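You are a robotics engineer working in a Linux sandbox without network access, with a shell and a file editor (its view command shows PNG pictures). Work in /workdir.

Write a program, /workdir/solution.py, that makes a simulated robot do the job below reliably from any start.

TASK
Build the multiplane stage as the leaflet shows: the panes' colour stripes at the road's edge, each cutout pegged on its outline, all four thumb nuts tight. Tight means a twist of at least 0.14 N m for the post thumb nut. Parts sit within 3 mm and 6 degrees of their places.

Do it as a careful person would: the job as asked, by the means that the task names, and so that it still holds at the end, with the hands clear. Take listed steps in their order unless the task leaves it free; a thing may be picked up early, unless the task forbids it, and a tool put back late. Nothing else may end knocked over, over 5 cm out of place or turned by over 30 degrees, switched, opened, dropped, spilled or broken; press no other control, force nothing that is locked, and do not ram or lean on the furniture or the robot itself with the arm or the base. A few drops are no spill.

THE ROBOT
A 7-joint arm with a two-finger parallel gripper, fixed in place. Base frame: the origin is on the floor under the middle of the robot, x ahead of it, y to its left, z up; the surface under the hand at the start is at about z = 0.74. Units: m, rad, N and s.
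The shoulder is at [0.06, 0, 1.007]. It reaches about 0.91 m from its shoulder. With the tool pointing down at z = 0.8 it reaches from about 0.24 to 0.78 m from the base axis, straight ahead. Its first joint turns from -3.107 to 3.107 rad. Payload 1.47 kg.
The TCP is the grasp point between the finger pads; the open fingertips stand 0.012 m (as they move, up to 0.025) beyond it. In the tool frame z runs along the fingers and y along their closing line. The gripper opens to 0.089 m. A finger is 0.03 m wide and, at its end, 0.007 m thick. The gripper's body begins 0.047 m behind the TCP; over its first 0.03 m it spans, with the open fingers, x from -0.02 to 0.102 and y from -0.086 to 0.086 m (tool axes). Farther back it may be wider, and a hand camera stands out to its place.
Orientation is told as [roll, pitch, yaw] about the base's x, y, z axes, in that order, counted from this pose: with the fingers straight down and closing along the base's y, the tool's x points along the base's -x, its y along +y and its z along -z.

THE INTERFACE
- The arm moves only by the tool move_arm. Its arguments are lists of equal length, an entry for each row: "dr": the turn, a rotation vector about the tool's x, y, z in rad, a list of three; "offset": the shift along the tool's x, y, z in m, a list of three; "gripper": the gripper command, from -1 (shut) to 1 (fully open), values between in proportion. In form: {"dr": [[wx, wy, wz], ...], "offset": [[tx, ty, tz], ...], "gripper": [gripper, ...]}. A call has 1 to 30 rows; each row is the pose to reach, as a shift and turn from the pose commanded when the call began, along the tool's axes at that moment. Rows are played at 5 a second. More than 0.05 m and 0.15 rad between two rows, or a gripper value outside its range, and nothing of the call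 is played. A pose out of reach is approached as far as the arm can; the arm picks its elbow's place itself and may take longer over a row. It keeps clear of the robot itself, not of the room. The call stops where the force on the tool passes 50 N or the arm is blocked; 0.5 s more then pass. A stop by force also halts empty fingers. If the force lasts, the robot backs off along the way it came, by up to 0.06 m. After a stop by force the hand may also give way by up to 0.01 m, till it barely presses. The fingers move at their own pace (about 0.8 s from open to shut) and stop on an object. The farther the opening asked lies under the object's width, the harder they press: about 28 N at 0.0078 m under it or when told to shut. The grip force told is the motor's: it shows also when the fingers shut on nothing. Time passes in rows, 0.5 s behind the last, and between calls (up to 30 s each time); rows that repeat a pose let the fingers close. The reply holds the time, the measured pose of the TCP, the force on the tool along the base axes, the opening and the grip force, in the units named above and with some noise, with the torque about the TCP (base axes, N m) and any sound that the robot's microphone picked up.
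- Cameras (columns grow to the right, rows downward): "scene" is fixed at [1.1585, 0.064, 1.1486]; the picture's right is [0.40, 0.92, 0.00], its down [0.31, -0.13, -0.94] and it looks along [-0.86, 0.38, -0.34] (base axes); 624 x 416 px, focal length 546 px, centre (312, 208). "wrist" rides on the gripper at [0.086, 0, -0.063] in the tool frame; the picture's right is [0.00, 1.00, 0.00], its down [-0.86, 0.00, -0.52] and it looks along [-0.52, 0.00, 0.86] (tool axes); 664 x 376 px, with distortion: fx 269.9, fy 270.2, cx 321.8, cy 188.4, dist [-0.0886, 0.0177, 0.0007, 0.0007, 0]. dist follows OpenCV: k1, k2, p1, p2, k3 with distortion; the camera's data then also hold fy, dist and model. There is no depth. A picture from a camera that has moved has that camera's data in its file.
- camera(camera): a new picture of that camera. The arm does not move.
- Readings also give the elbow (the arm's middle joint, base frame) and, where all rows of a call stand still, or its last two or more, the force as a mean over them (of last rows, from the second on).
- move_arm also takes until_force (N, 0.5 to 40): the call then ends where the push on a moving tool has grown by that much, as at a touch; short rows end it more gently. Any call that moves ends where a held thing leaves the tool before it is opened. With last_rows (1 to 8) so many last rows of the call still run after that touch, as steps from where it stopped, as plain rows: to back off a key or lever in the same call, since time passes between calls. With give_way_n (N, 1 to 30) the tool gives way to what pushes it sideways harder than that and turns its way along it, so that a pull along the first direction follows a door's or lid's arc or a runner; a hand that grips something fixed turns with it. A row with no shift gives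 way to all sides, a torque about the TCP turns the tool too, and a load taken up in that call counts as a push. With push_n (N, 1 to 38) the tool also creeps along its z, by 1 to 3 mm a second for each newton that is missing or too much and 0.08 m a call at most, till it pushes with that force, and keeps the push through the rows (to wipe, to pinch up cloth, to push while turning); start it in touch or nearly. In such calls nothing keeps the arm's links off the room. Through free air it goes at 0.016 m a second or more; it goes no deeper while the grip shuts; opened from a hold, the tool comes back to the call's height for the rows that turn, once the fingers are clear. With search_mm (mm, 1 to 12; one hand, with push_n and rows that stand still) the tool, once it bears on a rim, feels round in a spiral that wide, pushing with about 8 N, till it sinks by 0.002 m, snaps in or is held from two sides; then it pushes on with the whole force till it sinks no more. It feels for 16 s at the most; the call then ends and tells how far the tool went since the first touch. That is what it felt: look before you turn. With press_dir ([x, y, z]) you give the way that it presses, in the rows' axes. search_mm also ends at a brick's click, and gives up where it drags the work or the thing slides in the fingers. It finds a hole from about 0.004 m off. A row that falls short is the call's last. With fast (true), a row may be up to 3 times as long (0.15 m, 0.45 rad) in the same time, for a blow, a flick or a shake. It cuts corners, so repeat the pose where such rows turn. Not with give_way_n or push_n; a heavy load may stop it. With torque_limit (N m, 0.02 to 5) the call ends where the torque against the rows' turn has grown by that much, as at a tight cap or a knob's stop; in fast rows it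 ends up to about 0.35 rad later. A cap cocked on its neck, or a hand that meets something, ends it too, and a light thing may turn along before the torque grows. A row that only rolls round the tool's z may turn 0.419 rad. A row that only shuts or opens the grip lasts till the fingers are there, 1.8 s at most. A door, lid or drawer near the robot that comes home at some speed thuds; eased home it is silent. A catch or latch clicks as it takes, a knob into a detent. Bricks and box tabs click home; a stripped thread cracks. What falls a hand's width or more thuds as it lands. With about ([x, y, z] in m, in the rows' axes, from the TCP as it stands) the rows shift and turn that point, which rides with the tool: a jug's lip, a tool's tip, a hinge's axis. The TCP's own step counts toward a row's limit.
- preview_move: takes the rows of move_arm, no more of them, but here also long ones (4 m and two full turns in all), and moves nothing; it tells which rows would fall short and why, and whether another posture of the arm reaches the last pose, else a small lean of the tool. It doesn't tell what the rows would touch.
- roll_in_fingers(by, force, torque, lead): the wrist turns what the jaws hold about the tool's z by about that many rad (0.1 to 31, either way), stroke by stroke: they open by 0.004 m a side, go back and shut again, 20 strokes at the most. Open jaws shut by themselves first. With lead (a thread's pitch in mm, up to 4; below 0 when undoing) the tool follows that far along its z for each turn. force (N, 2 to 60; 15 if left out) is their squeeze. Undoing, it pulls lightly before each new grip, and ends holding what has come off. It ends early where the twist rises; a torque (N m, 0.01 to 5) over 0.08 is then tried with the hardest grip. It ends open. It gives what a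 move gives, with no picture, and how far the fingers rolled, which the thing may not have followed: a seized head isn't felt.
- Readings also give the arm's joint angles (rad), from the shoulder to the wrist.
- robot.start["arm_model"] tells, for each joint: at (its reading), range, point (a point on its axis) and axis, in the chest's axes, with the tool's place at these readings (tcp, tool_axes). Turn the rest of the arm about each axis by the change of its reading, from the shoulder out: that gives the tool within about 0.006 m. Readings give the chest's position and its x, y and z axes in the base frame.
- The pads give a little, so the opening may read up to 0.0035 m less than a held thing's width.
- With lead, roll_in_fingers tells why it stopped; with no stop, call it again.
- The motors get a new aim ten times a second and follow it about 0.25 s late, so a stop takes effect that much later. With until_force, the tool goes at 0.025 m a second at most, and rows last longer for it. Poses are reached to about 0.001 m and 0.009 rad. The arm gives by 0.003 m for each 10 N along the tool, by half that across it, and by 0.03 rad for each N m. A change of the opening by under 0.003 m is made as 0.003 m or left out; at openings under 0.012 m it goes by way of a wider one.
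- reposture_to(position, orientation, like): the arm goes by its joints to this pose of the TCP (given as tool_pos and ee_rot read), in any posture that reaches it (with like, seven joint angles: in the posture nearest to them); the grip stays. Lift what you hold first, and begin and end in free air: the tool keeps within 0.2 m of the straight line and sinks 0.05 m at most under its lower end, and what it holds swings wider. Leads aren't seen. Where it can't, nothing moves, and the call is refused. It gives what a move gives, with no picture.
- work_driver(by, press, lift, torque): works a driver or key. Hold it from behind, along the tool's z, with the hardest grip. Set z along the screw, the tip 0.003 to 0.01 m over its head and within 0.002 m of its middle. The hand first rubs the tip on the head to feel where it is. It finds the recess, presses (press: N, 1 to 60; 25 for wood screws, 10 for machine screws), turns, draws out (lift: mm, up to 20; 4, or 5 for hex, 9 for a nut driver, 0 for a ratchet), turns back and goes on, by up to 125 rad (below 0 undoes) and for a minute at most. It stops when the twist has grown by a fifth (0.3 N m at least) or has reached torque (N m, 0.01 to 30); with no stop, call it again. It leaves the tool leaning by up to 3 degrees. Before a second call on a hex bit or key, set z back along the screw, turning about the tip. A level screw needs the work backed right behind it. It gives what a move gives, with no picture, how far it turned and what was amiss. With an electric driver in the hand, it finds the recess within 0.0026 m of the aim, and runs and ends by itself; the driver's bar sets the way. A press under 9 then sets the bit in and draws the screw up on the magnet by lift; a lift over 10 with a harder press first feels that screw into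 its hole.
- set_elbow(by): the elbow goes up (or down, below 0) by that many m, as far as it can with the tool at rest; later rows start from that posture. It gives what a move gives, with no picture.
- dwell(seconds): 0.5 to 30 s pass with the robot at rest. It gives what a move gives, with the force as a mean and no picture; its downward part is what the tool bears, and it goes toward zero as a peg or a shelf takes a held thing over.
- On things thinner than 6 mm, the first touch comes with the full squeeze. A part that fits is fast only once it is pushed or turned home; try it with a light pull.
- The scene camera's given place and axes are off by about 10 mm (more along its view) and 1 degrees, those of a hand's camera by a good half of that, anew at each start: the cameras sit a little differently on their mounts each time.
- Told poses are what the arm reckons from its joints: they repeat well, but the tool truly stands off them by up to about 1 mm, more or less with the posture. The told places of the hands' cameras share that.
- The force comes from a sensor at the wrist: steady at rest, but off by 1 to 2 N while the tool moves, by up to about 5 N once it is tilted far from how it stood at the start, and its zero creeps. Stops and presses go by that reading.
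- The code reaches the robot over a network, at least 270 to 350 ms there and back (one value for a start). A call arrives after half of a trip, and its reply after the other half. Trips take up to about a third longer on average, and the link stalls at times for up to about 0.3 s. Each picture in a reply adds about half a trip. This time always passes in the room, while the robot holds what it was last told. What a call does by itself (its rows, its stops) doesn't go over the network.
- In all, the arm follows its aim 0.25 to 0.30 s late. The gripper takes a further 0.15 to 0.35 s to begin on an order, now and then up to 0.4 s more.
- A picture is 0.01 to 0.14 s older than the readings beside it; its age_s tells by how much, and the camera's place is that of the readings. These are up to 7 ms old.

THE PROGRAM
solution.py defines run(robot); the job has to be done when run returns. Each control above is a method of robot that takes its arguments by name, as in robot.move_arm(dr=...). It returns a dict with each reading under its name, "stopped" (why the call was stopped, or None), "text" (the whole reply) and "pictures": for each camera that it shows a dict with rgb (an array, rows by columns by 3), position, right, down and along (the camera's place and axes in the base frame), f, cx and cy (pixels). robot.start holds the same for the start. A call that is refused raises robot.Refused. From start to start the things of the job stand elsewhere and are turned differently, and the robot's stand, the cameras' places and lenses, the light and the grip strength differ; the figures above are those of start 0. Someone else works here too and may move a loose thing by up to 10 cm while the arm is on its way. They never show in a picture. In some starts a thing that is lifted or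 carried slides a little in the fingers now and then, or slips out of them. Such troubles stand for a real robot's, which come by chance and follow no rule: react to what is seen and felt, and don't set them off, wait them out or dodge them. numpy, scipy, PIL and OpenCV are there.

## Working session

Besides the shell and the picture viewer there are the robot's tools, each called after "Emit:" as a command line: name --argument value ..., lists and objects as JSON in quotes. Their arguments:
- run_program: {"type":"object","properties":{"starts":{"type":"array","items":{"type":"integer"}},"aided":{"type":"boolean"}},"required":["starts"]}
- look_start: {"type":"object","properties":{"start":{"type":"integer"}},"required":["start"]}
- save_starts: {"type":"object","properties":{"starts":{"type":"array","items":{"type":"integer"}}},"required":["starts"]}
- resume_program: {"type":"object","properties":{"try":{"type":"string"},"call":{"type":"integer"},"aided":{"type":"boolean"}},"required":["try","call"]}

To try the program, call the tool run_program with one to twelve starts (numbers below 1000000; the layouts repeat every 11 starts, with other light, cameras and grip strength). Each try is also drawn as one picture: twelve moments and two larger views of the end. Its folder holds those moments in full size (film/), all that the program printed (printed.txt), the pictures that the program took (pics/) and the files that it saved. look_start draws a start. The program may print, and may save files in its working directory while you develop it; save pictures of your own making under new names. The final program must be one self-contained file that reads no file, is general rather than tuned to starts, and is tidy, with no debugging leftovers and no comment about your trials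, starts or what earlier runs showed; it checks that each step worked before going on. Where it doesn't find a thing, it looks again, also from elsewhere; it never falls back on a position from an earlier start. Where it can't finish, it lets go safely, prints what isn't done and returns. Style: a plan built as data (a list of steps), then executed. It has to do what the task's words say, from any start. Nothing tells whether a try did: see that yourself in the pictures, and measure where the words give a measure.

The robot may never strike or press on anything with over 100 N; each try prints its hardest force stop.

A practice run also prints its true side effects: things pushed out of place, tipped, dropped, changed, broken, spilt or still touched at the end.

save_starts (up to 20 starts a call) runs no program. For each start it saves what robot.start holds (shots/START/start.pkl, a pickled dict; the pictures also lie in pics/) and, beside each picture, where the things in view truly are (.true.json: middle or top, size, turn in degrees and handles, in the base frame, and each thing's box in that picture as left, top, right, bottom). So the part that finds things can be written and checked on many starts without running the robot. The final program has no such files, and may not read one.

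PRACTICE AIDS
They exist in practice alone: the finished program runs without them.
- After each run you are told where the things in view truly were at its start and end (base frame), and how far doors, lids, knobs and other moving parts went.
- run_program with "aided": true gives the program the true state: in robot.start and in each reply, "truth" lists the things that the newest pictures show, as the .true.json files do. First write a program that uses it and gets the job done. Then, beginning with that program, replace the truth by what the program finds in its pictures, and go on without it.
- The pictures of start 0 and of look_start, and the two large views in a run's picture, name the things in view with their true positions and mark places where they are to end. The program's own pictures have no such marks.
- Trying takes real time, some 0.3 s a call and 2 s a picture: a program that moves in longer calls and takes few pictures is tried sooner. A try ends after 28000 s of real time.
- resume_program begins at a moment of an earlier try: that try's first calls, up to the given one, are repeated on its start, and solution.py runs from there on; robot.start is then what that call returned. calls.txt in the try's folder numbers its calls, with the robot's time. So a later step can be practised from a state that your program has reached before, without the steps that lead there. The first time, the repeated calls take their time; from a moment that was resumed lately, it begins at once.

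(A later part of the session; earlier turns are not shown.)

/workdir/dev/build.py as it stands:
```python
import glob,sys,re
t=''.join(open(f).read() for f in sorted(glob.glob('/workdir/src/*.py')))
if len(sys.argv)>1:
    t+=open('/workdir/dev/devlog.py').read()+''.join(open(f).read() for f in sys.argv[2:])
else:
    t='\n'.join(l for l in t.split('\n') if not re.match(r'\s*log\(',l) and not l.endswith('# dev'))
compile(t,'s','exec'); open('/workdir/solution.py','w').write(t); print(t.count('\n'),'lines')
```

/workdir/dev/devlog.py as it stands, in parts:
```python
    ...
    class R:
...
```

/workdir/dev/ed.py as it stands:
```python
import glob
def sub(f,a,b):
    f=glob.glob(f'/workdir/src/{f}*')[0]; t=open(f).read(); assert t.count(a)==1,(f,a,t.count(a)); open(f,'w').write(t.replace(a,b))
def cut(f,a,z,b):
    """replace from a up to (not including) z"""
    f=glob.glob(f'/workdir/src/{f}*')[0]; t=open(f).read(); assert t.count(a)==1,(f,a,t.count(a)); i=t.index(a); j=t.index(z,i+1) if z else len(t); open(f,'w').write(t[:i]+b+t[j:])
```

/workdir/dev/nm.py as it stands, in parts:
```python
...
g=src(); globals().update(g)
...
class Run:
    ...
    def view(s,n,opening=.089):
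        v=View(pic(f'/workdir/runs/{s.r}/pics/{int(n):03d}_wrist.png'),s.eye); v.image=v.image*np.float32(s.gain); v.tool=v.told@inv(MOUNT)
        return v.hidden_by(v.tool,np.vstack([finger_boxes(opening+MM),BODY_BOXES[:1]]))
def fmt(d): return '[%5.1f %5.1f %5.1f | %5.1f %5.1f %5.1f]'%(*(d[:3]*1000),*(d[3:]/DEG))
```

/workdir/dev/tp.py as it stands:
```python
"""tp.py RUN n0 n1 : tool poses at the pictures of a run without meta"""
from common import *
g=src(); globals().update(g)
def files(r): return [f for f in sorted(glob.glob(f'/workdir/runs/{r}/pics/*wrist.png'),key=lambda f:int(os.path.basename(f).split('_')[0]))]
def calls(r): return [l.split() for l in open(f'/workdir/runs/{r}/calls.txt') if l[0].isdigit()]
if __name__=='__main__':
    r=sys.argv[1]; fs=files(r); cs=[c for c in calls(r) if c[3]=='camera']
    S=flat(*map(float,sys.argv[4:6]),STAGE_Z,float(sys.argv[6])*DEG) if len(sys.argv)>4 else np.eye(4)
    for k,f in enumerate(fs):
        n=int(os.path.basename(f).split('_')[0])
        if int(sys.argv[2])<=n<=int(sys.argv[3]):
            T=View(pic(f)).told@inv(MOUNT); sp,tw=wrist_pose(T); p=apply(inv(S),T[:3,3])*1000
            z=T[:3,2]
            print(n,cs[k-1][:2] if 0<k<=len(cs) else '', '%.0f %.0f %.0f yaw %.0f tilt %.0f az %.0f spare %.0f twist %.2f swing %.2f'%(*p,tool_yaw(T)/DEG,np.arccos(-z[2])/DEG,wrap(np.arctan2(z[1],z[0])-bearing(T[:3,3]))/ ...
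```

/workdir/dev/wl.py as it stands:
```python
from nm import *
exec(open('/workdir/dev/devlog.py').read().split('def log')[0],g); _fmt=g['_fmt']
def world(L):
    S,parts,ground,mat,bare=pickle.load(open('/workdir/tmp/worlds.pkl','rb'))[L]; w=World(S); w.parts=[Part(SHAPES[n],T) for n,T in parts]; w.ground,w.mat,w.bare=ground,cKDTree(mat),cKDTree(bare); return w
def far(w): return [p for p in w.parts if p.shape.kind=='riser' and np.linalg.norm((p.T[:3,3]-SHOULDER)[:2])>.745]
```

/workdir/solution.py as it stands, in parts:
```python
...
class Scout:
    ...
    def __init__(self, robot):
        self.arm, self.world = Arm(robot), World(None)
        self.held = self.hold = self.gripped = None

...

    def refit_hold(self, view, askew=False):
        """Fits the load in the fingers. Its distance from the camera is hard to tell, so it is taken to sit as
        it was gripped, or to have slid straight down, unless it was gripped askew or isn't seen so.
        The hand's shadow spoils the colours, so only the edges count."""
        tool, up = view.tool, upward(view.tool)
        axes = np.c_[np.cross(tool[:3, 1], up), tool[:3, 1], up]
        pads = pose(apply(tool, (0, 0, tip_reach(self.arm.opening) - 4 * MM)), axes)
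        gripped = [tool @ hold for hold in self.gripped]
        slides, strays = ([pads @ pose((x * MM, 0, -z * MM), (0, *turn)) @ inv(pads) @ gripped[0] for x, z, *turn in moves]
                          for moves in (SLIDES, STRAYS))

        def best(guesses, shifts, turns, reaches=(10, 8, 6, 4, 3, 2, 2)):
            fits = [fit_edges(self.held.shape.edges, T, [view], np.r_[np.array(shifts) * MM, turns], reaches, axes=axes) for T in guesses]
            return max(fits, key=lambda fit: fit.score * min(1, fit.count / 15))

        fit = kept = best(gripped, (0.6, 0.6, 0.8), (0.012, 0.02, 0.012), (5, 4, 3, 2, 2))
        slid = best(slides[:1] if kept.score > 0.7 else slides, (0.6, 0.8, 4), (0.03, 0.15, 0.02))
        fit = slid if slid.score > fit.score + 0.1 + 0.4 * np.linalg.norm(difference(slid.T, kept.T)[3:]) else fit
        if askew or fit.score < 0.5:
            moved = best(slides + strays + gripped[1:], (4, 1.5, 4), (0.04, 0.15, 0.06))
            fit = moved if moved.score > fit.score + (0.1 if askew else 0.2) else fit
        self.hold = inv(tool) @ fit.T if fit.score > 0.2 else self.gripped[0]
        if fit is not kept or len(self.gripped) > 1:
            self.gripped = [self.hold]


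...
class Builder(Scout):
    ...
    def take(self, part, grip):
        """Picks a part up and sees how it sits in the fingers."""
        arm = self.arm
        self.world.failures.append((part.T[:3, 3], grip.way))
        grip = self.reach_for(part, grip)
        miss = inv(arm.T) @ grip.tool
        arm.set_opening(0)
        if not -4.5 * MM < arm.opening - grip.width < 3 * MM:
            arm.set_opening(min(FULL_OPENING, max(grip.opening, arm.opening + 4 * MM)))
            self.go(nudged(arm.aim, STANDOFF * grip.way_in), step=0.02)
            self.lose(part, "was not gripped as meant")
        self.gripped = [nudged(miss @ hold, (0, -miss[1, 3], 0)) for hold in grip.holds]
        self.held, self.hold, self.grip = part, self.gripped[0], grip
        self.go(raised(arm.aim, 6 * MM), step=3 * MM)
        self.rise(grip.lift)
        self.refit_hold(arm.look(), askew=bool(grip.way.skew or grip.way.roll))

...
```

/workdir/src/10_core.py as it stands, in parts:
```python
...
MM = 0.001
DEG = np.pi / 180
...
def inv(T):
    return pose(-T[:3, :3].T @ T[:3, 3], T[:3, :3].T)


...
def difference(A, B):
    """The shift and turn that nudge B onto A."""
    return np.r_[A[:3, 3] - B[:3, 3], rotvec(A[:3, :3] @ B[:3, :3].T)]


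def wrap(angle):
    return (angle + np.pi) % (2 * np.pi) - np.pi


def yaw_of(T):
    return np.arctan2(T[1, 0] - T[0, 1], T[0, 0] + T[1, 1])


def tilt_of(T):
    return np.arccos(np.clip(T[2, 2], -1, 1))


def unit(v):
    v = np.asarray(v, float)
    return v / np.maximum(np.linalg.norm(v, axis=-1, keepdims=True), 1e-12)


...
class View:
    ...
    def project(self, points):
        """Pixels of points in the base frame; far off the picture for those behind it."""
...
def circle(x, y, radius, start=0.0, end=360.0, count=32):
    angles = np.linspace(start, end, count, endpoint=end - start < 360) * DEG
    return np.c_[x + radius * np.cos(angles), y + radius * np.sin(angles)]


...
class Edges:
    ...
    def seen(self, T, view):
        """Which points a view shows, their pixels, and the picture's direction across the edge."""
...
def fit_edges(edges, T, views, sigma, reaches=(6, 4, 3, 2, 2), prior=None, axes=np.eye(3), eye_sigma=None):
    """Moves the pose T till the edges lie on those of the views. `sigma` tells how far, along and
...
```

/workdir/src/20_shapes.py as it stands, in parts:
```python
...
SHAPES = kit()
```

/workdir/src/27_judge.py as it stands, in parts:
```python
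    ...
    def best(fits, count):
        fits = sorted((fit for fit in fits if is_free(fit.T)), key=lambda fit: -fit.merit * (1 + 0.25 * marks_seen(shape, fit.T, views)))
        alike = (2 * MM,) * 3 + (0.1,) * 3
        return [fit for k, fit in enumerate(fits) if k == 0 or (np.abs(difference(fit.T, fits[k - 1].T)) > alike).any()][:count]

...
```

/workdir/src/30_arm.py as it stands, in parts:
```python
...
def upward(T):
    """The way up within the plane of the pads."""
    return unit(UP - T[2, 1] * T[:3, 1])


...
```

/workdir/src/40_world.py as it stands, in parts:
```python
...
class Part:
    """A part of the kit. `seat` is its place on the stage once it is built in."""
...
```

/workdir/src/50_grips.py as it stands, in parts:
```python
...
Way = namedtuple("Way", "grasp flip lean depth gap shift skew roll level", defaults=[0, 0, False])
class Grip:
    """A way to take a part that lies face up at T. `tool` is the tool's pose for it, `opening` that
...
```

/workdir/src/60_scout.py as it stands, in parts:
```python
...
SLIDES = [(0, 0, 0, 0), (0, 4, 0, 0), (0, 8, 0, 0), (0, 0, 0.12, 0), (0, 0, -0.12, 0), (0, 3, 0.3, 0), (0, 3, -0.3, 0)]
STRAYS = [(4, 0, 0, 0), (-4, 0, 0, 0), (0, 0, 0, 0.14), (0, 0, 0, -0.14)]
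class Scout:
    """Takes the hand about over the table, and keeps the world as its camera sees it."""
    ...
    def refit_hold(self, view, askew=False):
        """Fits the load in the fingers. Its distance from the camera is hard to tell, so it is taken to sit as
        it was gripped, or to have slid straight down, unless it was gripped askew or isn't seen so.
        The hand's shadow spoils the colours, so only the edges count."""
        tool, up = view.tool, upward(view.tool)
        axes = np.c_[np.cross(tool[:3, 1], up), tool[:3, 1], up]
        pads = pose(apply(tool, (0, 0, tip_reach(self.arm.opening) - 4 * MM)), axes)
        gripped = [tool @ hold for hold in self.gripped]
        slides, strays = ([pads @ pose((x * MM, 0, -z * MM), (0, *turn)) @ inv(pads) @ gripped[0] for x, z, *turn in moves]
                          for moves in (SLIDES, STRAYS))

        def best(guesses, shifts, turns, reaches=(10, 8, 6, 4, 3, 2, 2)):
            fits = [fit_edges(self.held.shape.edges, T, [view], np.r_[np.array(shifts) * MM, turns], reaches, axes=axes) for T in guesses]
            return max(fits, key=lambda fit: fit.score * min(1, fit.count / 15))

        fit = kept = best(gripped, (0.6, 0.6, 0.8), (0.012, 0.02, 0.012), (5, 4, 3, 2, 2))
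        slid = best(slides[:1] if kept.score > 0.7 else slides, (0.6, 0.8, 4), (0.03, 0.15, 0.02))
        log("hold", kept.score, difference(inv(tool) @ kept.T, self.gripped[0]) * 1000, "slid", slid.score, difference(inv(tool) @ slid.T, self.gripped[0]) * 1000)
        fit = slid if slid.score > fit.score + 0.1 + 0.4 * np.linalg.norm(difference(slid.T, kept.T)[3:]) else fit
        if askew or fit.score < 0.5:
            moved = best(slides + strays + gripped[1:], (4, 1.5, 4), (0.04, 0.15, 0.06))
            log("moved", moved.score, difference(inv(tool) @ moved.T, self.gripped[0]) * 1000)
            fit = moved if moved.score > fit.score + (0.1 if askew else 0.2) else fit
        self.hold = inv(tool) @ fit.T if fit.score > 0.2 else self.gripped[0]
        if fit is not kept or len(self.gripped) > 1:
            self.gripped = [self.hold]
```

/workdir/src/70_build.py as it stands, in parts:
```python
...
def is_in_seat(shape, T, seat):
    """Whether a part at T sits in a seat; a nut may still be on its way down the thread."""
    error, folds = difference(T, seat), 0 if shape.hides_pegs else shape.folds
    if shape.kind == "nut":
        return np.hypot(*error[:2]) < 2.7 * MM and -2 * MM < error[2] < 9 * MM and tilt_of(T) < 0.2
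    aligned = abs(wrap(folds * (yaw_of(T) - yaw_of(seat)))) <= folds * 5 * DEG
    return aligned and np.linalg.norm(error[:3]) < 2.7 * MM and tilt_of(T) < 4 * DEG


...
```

```bash
cd /workdir/dev; export OMP_NUM_THREADS=1; python - <<'E'
from ed import *
sub('70','''    error, folds = difference(T, seat), 0 if shape.hides_pegs else shape.folds
    if shape.kind == "nut":
        return np.hypot(*error[:2]) < 2.7 * MM and -2 * MM < error[2] < 9 * MM and tilt_of(T) < 0.2
    aligned = abs(wrap(folds * (yaw_of(T) - yaw_of(seat)))) <= folds * 5 * DEG
    return aligned and np.linalg.norm(error[:3]) < 2.7 * MM and tilt_of(T) < 4 * DEG
''','''    (x, y, z), folds = (T - seat)[:3, 3] / MM, 0 if shape.hides_pegs else shape.folds
    if shape.kind == "nut":
        return np.hypot(x, y) < 2.7 and -2 < z < 9 and tilt_of(T) < 0.2
    aligned = abs(wrap(folds * (yaw_of(T) - yaw_of(seat)))) <= folds * 5 * DEG
    return aligned and np.hypot(x, y) < 2.7 and -3.5 < z < 2.3 and tilt_of(T) < 4 * DEG
''')
E
cat > e14.py <<'E'
from wl import *
from types import SimpleNamespace as N
S=world(10).stage; R=Run('028_start1011',(S[0,3],S[1,3],0)); sh=SHAPES['sun']; g['log']=lambda *a:print('  ',*[fmt(x/1000) if isinstance(x,np.ndarray) else round(x,2) if isinstance(x,float) else x for x in a])
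v=R.view(310,.032); best=None
for lean in (-10,0,10,20):
    gr=Grip(Way(sh.grasps[0],0,lean*DEG,.006,.012,0),np.eye(4)); f=fit_edges(sh.edges,v.tool@gr.holds[0],[v],(MM,)*3+(.02,)*3,(8,6,4,3,2,2)); print(lean,round(f.score,2))
    if best is None or f.score>best[0]: best=f.score,inv(v.tool)@f.T
b=Scout.__new__(Scout); b.arm=N(opening=.031); b.held=Part(sh,None); b.gripped=[best[1]]
for n in [n for n in R.ns if 310<=n<=345]:
    print(n); b.refit_hold(R.view(n,.032)); print('   ->',fmt(difference(b.hold,best[1])))
E
python e14.py
```

```text
-10 0.15
0 0.23
10 0.53
20 0.16
310
   hold 0.59 [ -0.1  -0.0   0.2 |  -0.1   0.4  -0.0] slid 0.64 [ -0.4  -0.1   0.4 |  -0.2   0.7  -0.0]
   -> [ -0.1  -0.0   0.2 |  -0.1   0.4  -0.0]
314
   hold 0.42 [ -0.0  -0.2   0.3 |  -0.0   0.5   0.0] slid 0.71 [ -0.4  -0.2   3.5 |   0.0 -14.7   0.0]
   -> [ -0.4  -0.2   3.5 |   0.0 -14.7   0.0]
319
   hold 0.69 [  0.1  -0.0  -0.0 |  -0.0  -0.1   0.0] slid 0.71 [  0.2  -0.0  -0.1 |  -0.0  -0.9   0.0]
   -> [ -0.3  -0.3   3.5 |   0.0 -14.8   0.0]
325
   hold 0.7 [  0.1  -0.0  -0.1 |   0.0  -0.1   0.0] slid 0.72 [  0.2  -0.0  -0.1 |  -0.0  -0.8   0.0]
   -> [ -0.3  -0.3   3.5 |   0.0 -14.8   0.0]
330
   hold 0.65 [  0.1  -0.1  -0.1 |   0.0  -0.2   0.0] slid 0.68 [  0.2  -0.1  -0.1 |   0.0  -0.8   0.0]
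   -> [ -0.3  -0.3   3.5 |   0.0 -14.8   0.0]
336
   hold 0.69 [  0.1  -0.0  -0.1 |  -0.0  -0.2   0.0] slid 0.71 [  0.2  -0.0  -0.2 |  -0.0  -0.8   0.0]
   -> [ -0.3  -0.3   3.5 |   0.0 -14.8   0.0]
341
   hold 0.67 [  0.1  -0.1  -0.1 |   0.0  -0.2   0.0] slid 0.7 [  0.1  -0.1  -0.1 |   0.0  -1.1   0.0]
   -> [ -0.3  -0.3   3.4 |   0.0 -14.9   0.0]
```

```bash
cd /workdir/dev; export OMP_NUM_THREADS=1; cat >> e14.py <<'E'
ims=[]
for n in (310,314):
    v=R.view(n,.032)
    for H in (best[1],b.hold):
        T=v.tool@H; c=v.project(T[None,:3,3])[0].astype(int); k=4; im=cv2.resize(np.clip(v.image*1.5,0,255).astype(np.uint8)[c[1]-48:c[1]+48,c[0]-41:c[0]+41,::-1],None,fx=k,fy=k,interpolation=cv2.INTER_CUBIC)
        i,px,_=sh.edges.seen(T,v)
        for p in px: cv2.circle(im,tuple(np.rint((p-c+(41.5,48.5))*k-.5).astype(int).tolist()),1,(0,0,255),-1)
        ims.append(im); print(n,'theta',np.degrees(np.arccos(unit(v.place-T[:3,3])@T[:3,2])),'tilt',tilt_of(T)/DEG,'tool tilt',180-tilt_of(v.tool)/DEG,H[:3,3]*1000)
cv2.imwrite('../tmp/a.png',np.hstack(ims))
E
python e14.py | tail -4; python tp.py 028_start1011 290 360 .35 .52 0
```

```text
310 theta 37.25043257779307 tilt 0.8241475317202176 tool tilt 10.166493596557103 [-3.8721 -0.016  21.3065]
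310 theta 21.312985977227267 tilt 14.13866587649529 tool tilt 10.166493596557103 [-4.1297 -0.3409 24.7396]
314 theta 37.25043257779311 tilt 0.6240839906742705 tool tilt 8.937085529428117 [-3.8721 -0.016  21.3065]
314 theta 21.312985977227285 tilt 15.369201551714708 tool tilt 8.937085529428117 [-4.1297 -0.3409 24.7396]
293 ['254', '534.4'] 114 10 128 yaw -127 tilt 20 az -0 spare 132 twist 0.00 swing 0.00
298 ['258', '542.1'] 152 52 87 yaw -7 tilt 15 az -60 spare 27 twist -2.03 swing 0.26
302 ['262', '553.3'] 146 51 148 yaw -135 tilt 10 az -8 spare 35 twist 0.15 swing 0.03
304 ['264', '555.8'] 147 52 70 yaw -135 tilt 10 az -8 spare 45 twist 0.15 swing 0.03
310 ['270', '565.9'] 150 55 154 yaw -135 tilt 10 az -8 spare 27 twist 0.14 swing 0.03
314 ['273', '570.3'] 38 32 81 yaw -165 tilt 9 az -45 spare 104 twist 0.81 swing 0.15
319 ['278', '579.3'] 30 31 78 yaw -165 tilt 27 az -45 spare 157 twist 0.95 swing 0.71
325 ['284', '587.6'] 30 31 78 yaw -165 tilt 27 az -45 spare 158 twist 0.95 swing 0.72
330 ['289', '594.7'] 30 30 78 yaw -158 tilt 27 az -38 spare 168 twist 0.82 swing 0.73
336 ['294', '601.6'] 29 31 79 yaw -172 tilt 27 az -52 spare 147 twist 1.08 swing 0.69
341 ['299', '609.0'] 30 29 78 yaw -152 tilt 27 az -32 spare 176 twist 0.69 swing 0.73
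347 ['305', '617.7'] 29 33 78 yaw -179 tilt 27 az -59 spare 134 twist 1.20 swing 0.66
357 ['314', '633.6'] 30 29 146 yaw -143 tilt 27 az -23 spare 176 twist 0.49 swing 0.48
359 ['316', '636.8'] 74 -124 142 yaw -180 tilt 0 az 82 spare 166 twist 0.82 swing 0.00
```

View /workdir/tmp/a.png

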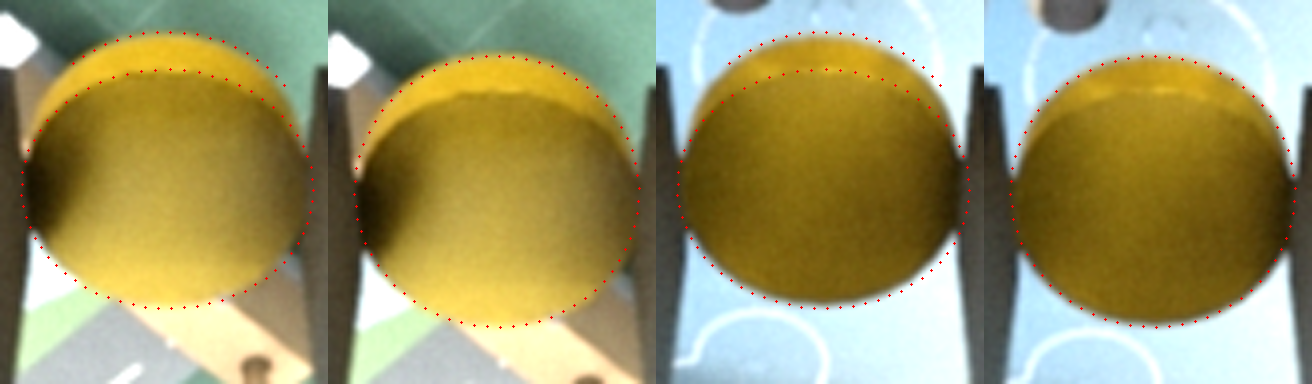

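```bash
cd /workdir/dev; export OMP_NUM_THREADS=1; python - <<'E'
from ed import *
cut('60','''        def best(guesses, shifts, turns''','''        self.hold = inv(tool) @ fit.T if''','''        shown = max(15, edges.weight[edges.seen(gripped[0], view)[0]].sum() * (self.held.shape.kind == "cutout"))

        def worth(fit):
            turn = min(np.linalg.norm(difference(fit.T, T)[3:]) for T in gripped)
            return fit.score * min(1, fit.count / shown) - 0.4 * max(0, turn - 0.08)

        def best(guesses, shifts, turns, reaches=(10, 8, 6, 4, 3, 2, 2)):
            return max((fit_edges(edges, T, [view], np.r_[np.array(shifts) * MM, turns], reaches, axes=axes) for T in guesses), key=worth)

        fit = kept = best(gripped, (0.6, 0.6, 0.8), (0.012, 0.02, 0.012), (5, 4, 3, 2, 2))
        slid = best(slides[:1] if kept.score > 0.7 else slides, (0.6, 0.8, 4), (0.03, 0.15, 0.02))
        log("hold", kept.score, difference(inv(tool) @ kept.T, self.gripped[0]) * 1000, "slid", slid.score, difference(inv(tool) @ slid.T, self.gripped[0]) * 1000)
        fit = slid if worth(slid) > worth(fit) + 0.1 else fit
        if askew or fit.score < 0.5:
            moved = best(slides + strays + gripped[1:], (4, 1.5, 4), (0.04, 0.15, 0.06))
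            log("moved", moved.score, difference(inv(tool) @ moved.T, self.gripped[0]) * 1000)
            fit = moved if worth(moved) > worth(fit) + (0.1 if askew else 0.2) else fit
''')
sub('60','''        tool, up = view.tool, upward(view.tool)
''','''        tool, up, edges = view.tool, upward(view.tool), self.held.shape.edges
''')
sub('60','''isn't seen so.
        The hand's shadow spoils the colours, so only the edges count."""''','''isn't seen so. The hand's
        shadow spoils the colours, so only the edges count; a fit that needs a turn, or hides edges, is worth less."""''')
sub('60','''for moves in (SLIDES, STRAYS))

''','''for moves in (SLIDES, STRAYS))
''')
E
sed -i '/^ims=\[\]/,$d' e14.py; python e14.py | tail -24
```

```text
0 0.23
10 0.53
20 0.16
310
   hold 0.59 [ -0.1  -0.0   0.2 |  -0.1   0.4  -0.0] slid 0.64 [ -0.4  -0.1   0.4 |  -0.2   0.7  -0.0]
   -> [ -0.1  -0.0   0.2 |  -0.1   0.4  -0.0]
314
   hold 0.42 [ -0.0  -0.2   0.3 |  -0.0   0.5   0.0] slid 0.71 [ -0.4  -0.2   3.5 |   0.0 -14.7   0.0]
   -> [ -0.4  -0.2   3.5 |   0.0 -14.7   0.0]
319
   hold 0.69 [  0.1  -0.0  -0.0 |  -0.0  -0.1   0.0] slid 0.71 [  0.2  -0.0  -0.1 |  -0.0  -0.9   0.0]
   -> [ -0.3  -0.3   3.5 |   0.0 -14.8   0.0]
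325
   hold 0.7 [  0.1  -0.0  -0.1 |   0.0  -0.1   0.0] slid 0.72 [  0.2  -0.0  -0.1 |  -0.0  -0.8   0.0]
   -> [ -0.3  -0.3   3.5 |   0.0 -14.8   0.0]
330
   hold 0.65 [  0.1  -0.1  -0.1 |   0.0  -0.2   0.0] slid 0.68 [  0.2  -0.1  -0.1 |   0.0  -0.8   0.0]
   -> [ -0.3  -0.3   3.5 |   0.0 -14.8   0.0]
336
   hold 0.69 [  0.1  -0.0  -0.1 |  -0.0  -0.2   0.0] slid 0.71 [  0.2  -0.0  -0.2 |  -0.0  -0.8   0.0]
   -> [ -0.3  -0.3   3.5 |   0.0 -14.8   0.0]
341
   hold 0.67 [  0.1  -0.1  -0.1 |   0.0  -0.2   0.0] slid 0.7 [  0.1  -0.1  -0.1 |   0.0  -1.1   0.0]
   -> [ -0.3  -0.3   3.4 |   0.0 -14.9   0.0]
```

```bash
cd /workdir/dev; export OMP_NUM_THREADS=1; python - <<'E'
from ed import *
sub('60','''        self.hold = inv(tool) @ fit.T if fit.score > 0.2''','''        if fit is not kept and self.was_already_seen(inv(tool) @ fit.T, fit.score):
            fit = kept
        self.hold_view = view if fit.score > 0.5 else None if fit is not kept else self.hold_view
        self.hold = inv(tool) @ fit.T if fit.score > 0.2''')
sub('60','''    def refit_hold(self''','''    def was_already_seen(self, hold, score):
        """Whether a new hold suits the view that bore out the present one about as well: then nothing has slid."""
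        view, sigma = self.hold_view, (0.3 * MM,) * 3 + (0.003,) * 3
        return view is not None and fit_edges(self.held.shape.edges, view.tool @ hold, [view], sigma, (2, 2)).score > 0.85 * score

    def refit_hold(self''')
sub('60','''        self.hold_view = view if fit.score > 0.5 else None if fit is not kept else self.hold_view
''','''        if fit.score > 0.5 or fit is not kept:
            self.hold_view = view if fit.score > 0.5 else None
''')
sub('60','self.held = self.hold = self.gripped = None','self.held = self.hold = self.hold_view = self.gripped = None')
sub('70','self.held, self.hold, self.grip = part, self.gripped[0], grip','self.held, self.hold, self.hold_view, self.grip = part, self.gripped[0], None, grip')
E
sed -i 's/b.gripped=\[best\[1\]\]/b.gripped=[best[1]]; b.hold_view=None/' e14.py; python e14.py | tail -21 | grep -- '->'; cd ..; python dev/build.py; python tmp/unused.py; cp solution.py tmp/solution_v2.py; cd dev; timeout 170 python mock.py 2 3 0.1 | tail -3 | cut -c1-300
```

```text
   -> [ -0.1  -0.0   0.2 |  -0.1   0.4  -0.0]
   -> [ -0.4  -0.2   3.5 |   0.0 -14.7   0.0]
   -> [ -0.3  -0.3   3.5 |   0.0 -14.8   0.0]
   -> [ -0.3  -0.3   3.5 |   0.0 -14.8   0.0]
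   -> [ -0.3  -0.3   3.5 |   0.0 -14.8   0.0]
   -> [ -0.3  -0.3   3.5 |   0.0 -14.8   0.0]
   -> [ -0.3  -0.3   3.4 |   0.0 -14.9   0.0]
2287 lines
undefined set()
139 0
The stage is built and its four nuts are tight.
t 1421 cpu 112 troubles ['the thumb nut slipped out of the fingers']
   drops 1 hits {}
```

```bash
cd /workdir/dev; export OMP_NUM_THREADS=1; cat >> e14.py <<'E'
for n in (310,314):
    v=R.view(n,.032)
    for H in (best[1],b.hold):
        for sg in ((0.3*MM,)*3+(.003,)*3,(.6*MM,.6*MM,1.5*MM)+(.01,)*3,(2*MM,)*3+(.01,)*3):
            f=fit_edges(sh.edges,v.tool@H,[v],sg,(3,2,2)); print(n,'%.2f %.0f'%(f.score,f.count),fmt(difference(inv(v.tool)@f.T,H)))
E
python e14.py | tail -12
```

```text
310 0.54 80 [ -0.0   0.0   0.0 |  -0.0   0.0  -0.0]
310 0.59 80 [ -0.3  -0.0   0.4 |  -0.0   0.1  -0.0]
310 0.68 80 [ -0.9  -0.2   1.0 |  -0.0   0.0  -0.0]
310 0.56 67 [  0.1  -0.0   0.0 |   0.0  -0.0   0.0]
310 0.59 67 [  0.2  -0.1  -0.1 |   0.0  -0.1   0.0]
310 0.64 67 [  0.7  -0.0  -0.6 |   0.0  -0.0   0.0]
314 0.37 80 [  0.1   0.1   0.1 |  -0.0   0.0  -0.0]
314 0.43 80 [ -0.2  -0.2   0.5 |   0.0   0.1   0.0]
314 0.62 80 [ -1.5  -0.4   1.5 |  -0.0   0.1  -0.0]
314 0.72 67 [  0.0   0.0   0.0 |   0.0  -0.0   0.0]
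314 0.73 67 [  0.1   0.0  -0.0 |   0.0  -0.0   0.0]
314 0.73 67 [  0.2   0.0  -0.2 |   0.0   0.0   0.0]
```

```bash
cd /workdir/dev; export OMP_NUM_THREADS=1; python - <<'E'
from ed import *
cut('60','    def was_already_seen','    def refit_hold(self','''    def was_already_seen(self, hold):
        """Whether a new hold suits the view that bore out the present one about as well: then nothing has slid."""
        view, sigma = self.hold_view, (0.3 * MM,) * 3 + (0.003,) * 3
        new, old = (fit_edges(self.held.shape.edges, view.tool @ T, [view], sigma, (2, 2)).score for T in (hold, self.hold))
        return new > old - 0.12

''')
sub('60','if fit is not kept and self.was_already_seen(inv(tool) @ fit.T, fit.score):','if fit is not kept and self.hold_view and self.was_already_seen(inv(tool) @ fit.T):')
E
sed -i '/^for n in (310,314)/,$d' e14.py; python e14.py | tail -21 | grep -- '->'; cd ..; python dev/build.py; python tmp/unused.py; cp solution.py tmp/solution_v2.py; sed -n '/def was_already_seen/,/^# ----/p' solution.py
```

```text
   -> [ -0.1  -0.0   0.2 |  -0.1   0.4  -0.0]
   -> [ -0.0  -0.2   0.3 |  -0.0   0.5   0.0]
   -> [ -0.1  -0.2   0.3 |  -0.0   0.4  -0.0]
   -> [ -0.0  -0.2   0.3 |   0.0   0.3  -0.0]
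   -> [ -0.1  -0.1   0.3 |  -0.0   0.4  -0.0]
   -> [ -0.2  -0.2   0.2 |  -0.0   0.5  -0.0]
   -> [ -0.1  -0.1   0.2 |  -0.0   0.3  -0.0]
2288 lines
undefined set()
139 0
    def was_already_seen(self, hold):
        """Whether a new hold suits the view that bore out the present one about as well: then nothing has slid."""
        view, sigma = self.hold_view, (0.3 * MM,) * 3 + (0.003,) * 3
        new, old = (fit_edges(self.held.shape.edges, view.tool @ T, [view], sigma, (2, 2)).score for T in (hold, self.hold))
        return new > old - 0.12

    def refit_hold(self, view, askew=False):
        """Fits the load in the fingers. Its distance from the camera is hard to tell, so it is taken to sit as
        it was gripped, or to have slid straight down, unless it was gripped askew or isn't seen so. The hand's
        shadow spoils the colours, so only the edges count; a fit that needs a turn, or hides edges, is worth less."""
        tool, up, edges = view.tool, upward(view.tool), self.held.shape.edges
        axes = np.c_[np.cross(tool[:3, 1], up), tool[:3, 1], up]
        pads = pose(apply(tool, (0, 0, tip_reach(self.arm.opening) - 4 * MM)), axes)
        gripped = [tool @ hold for hold in self.gripped]
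        slides, strays = ([pads @ pose((x * MM, 0, -z * MM), (0, *turn)) @ inv(pads) @ gripped[0] for x, z, *turn in moves]
                          for moves in (SLIDES, STRAYS))
        shown = max(15, edges.weight[edges.seen(gripped[0], view)[0]].sum() * (self.held.shape.kind == "cutout"))

        def worth(fit):
            turn = min(np.linalg.norm(difference(fit.T, T)[3:]) for T in gripped)
            return fit.score * min(1, fit.count / shown) - 0.4 * max(0, turn - 0.08)

        def best(guesses, shifts, turns, reaches=(10, 8, 6, 4, 3, 2, 2)):
            return max((fit_edges(edges, T, [view], np.r_[np.array(shifts) * MM, turns], reaches, axes=axes) for T in guesses), key=worth)

        fit = kept = best(gripped, (0.6, 0.6, 0.8), (0.012, 0.02, 0.012), (5, 4, 3, 2, 2))
        slid = best(slides[:1] if kept.score > 0.7 else slides, (0.6, 0.8, 4), (0.03, 0.15, 0.02))
        fit = slid if worth(slid) > worth(fit) + 0.1 else fit
        if askew or fit.score < 0.5:
            moved = best(slides + strays + gripped[1:], (4, 1.5, 4), (0.04, 0.15, 0.06))
            fit = moved if worth(moved) > worth(fit) + (0.1 if askew else 0.2) else fit
        if fit is not kept and self.hold_view and self.was_already_seen(inv(tool) @ fit.T):
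            fit = kept
        if fit.score > 0.5 or fit is not kept:
            self.hold_view = view if fit.score > 0.5 else None
        self.hold = inv(tool) @ fit.T if fit.score > 0.2 else self.gripped[0]
        if fit is not kept or len(self.gripped) > 1:
            self.gripped = [self.hold]


# ---------------------------------------------------------------- building
```

```bash
cd /workdir/dev; export OMP_NUM_THREADS=1; python - <<'E'
from ed import *
sub('60','''        if fit is not kept and self.hold_view and self.was_already_seen(inv(tool) @ fit.T):
            fit = kept
        if fit.score > 0.5 or fit is not kept:
''','''        if turn_of(fit) > 0.14 and self.hold_view and self.was_already_seen(inv(tool) @ fit.T):
            fit = kept
        if fit is not kept or not self.hold_view:
''')
sub('60','''        def worth(fit):
            turn = min(np.linalg.norm(difference(fit.T, T)[3:]) for T in gripped)
            return fit.score * min(1, fit.count / shown) - 0.4 * max(0, turn - 0.08)
''','''        def turn_of(fit):
            return min(np.linalg.norm(difference(fit.T, T)[3:]) for T in gripped)

        def worth(fit):
            return fit.score * min(1, fit.count / shown) - 0.4 * max(0, turn_of(fit) - 0.08)
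''')
sub('60','then nothing has slid."""','then nothing has turned."""')
E
python e14.py | tail -21 | grep -- '->' | tail -3; cd ..; python dev/build.py; python tmp/unused.py; cp solution.py tmp/solution_v2.py
```

```text
   -> [ -0.8  -0.2   0.6 |   0.0   1.7  -0.0]
   -> [ -0.7  -0.2   0.6 |   0.0   1.7  -0.0]
   -> [ -0.8  -0.2   0.6 |   0.0   1.6  -0.0]
2290 lines
undefined set()
139 0
```

Emit:
run_program --starts '[1012,1013,1014,1015,1016,1017,1018,1019,1020,1021,1022,1033]'

```text
start 1012: the simulator could not run this start; take another

start 1013: the simulator could not run this start; take another

start 1014: the simulator could not run this start; take another

start 1015: the simulator could not run this start; take another

start 1016: the simulator could not run this start; take another

start 1017: the simulator could not run this start; take another

start 1018: the simulator could not run this start; take another

start 1019: the simulator could not run this start; take another

start 1020: the simulator could not run this start; take another

start 1021: the simulator could not run this start; take another

start 1022: the simulator could not run this start; take another

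start 1033: the simulator could not run this start; take another
```

```bash
cd /workdir; ls -lt runs | head -16; ls runs/030_start1012 runs/030_start1012/pics 2>/dev/null | tail -8; tail -3 runs/030_start1012/calls.txt; cat runs/030_start1012/printed.txt; df -h /workdir /tmp; free -m; ps aux --sort=-%mem | head -8 | cut -c1-170
```

```text
total 596
drwxr-xr-x 4 agent agent 4096 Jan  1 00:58 030_start1015
drwxr-xr-x 4 agent agent 4096 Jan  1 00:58 030_start1019
drwxr-xr-x 4 agent agent 4096 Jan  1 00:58 030_start1016
drwxr-xr-x 4 agent agent 4096 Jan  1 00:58 030_start1018
drwxr-xr-x 4 agent agent 4096 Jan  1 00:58 030_start1013
drwxr-xr-x 4 agent agent 4096 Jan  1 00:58 030_start1022
drwxr-xr-x 4 agent agent 4096 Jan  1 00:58 030_start1033
drwxr-xr-x 4 agent agent 4096 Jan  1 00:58 030_start1017
drwxr-xr-x 4 agent agent 4096 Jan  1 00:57 030_start1021
drwxr-xr-x 4 agent agent 4096 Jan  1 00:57 030_start1014
drwxr-xr-x 4 agent agent 4096 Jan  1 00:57 030_start1020
drwxr-xr-x 4 agent agent 4096 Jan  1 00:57 030_start1012
drwxr-xr-x 4 agent agent 4096 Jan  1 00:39 029_start2001
drwxr-xr-x 4 agent agent 4096 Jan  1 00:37 029_start2045
drwxr-xr-x 4 agent agent 4096 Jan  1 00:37 029_start2067
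654_wrist.json
654_wrist.png
656_wrist.json
656_wrist.png
662_wrist.json
662_wrist.png
665_wrist.json
665_wrist.png
At the tall riser: the thumb nut was not gripped as meant.
Filesystem      Size  Used Avail Use% Mounted on
/dev/vda        252G  9.0G   73G  12% /
/dev/vda        252G  9.0G   73G  12% /
               total        used        free      shared  buff/cache   available
Mem:            3984         373        3498          13         373        3611
Swap:              0           0           0
USER       PID %CPU %MEM    VSZ   RSS TTY      STAT START   TIME COMMAND
root         1  0.4  0.3  67492 14928 ?        S<Ll  2026   8:13 /process_api --firecracker-init --addr 0.0.0.0:2024 --max-ws-buffer-size 32768 --block-local-connections 
agent    17647  0.0  0.1   7112  4228 ?        R    01:28   0:00 ps aux --sort=-%mem
agent    17635  0.0  0.0   6268  3444 ?        S    01:28   0:00 bash /dev/fd/3
agent    17649  0.0  0.0   7696  3408 ?        S    01:28   0:00 cut -c1-170
agent    17648  0.0  0.0   7696  3200 ?        S    01:28   0:00 head -8
agent      449  0.0  0.0   6268  3064 ?        Ss    2026   0:01 bash /dev/fd/3tail: cannot open 'runs/030_start1012/calls.txt' for reading: No such file or directory
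```

```bash
cd /workdir; for d in runs/030_*; do echo -n "$(basename $d | cut -c10-):$(ls $d/pics | sed 's/_.*//' | sort -n | tail -1) "; done; echo; for d in runs/028_*; do echo -n "$(basename $d | cut -c10-):$(ls $d/pics | sed 's/_.*//' | sort -n | tail -1) "; done; echo; stat -c '%n %y %z' runs/030_start10{12,13,14,15}/printed.txt runs/030_start10{12,13,14,15}/pics; cmp solution.py tmp/solution_v2.py && echo same
```

```text
1012:665 1013:651 1014:659 1015:609 1016:664 1017:696 1018:639 1019:700 1020:693 1021:677 1022:641 1033:665 
1000:679 1001:1094 1002:1377 1003:1456 1004:1099 1005:1414 1006:1033 1007:1265 1008:973 1009:1186 1010:952 1011:1003 
runs/030_start1012/printed.txt 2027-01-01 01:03:38.862643948 +0000 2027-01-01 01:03:38.862643948 +0000
runs/030_start1013/printed.txt 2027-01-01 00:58:05.164557582 +0000 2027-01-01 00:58:05.164557582 +0000
runs/030_start1014/printed.txt 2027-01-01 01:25:54.486692764 +0000 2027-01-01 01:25:54.486692764 +0000
runs/030_start1015/printed.txt 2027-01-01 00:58:30.795811884 +0000 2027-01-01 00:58:30.795811884 +0000
runs/030_start1012/pics 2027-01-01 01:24:31.675775269 +0000 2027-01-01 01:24:31.675775269 +0000
runs/030_start1013/pics 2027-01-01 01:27:22.306127698 +0000 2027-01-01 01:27:22.306127698 +0000
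runs/030_start1014/pics 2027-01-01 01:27:37.684442592 +0000 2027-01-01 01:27:37.684442592 +0000
runs/030_start1015/pics 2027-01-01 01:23:11.665277768 +0000 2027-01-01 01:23:11.665277768 +0000
same
```

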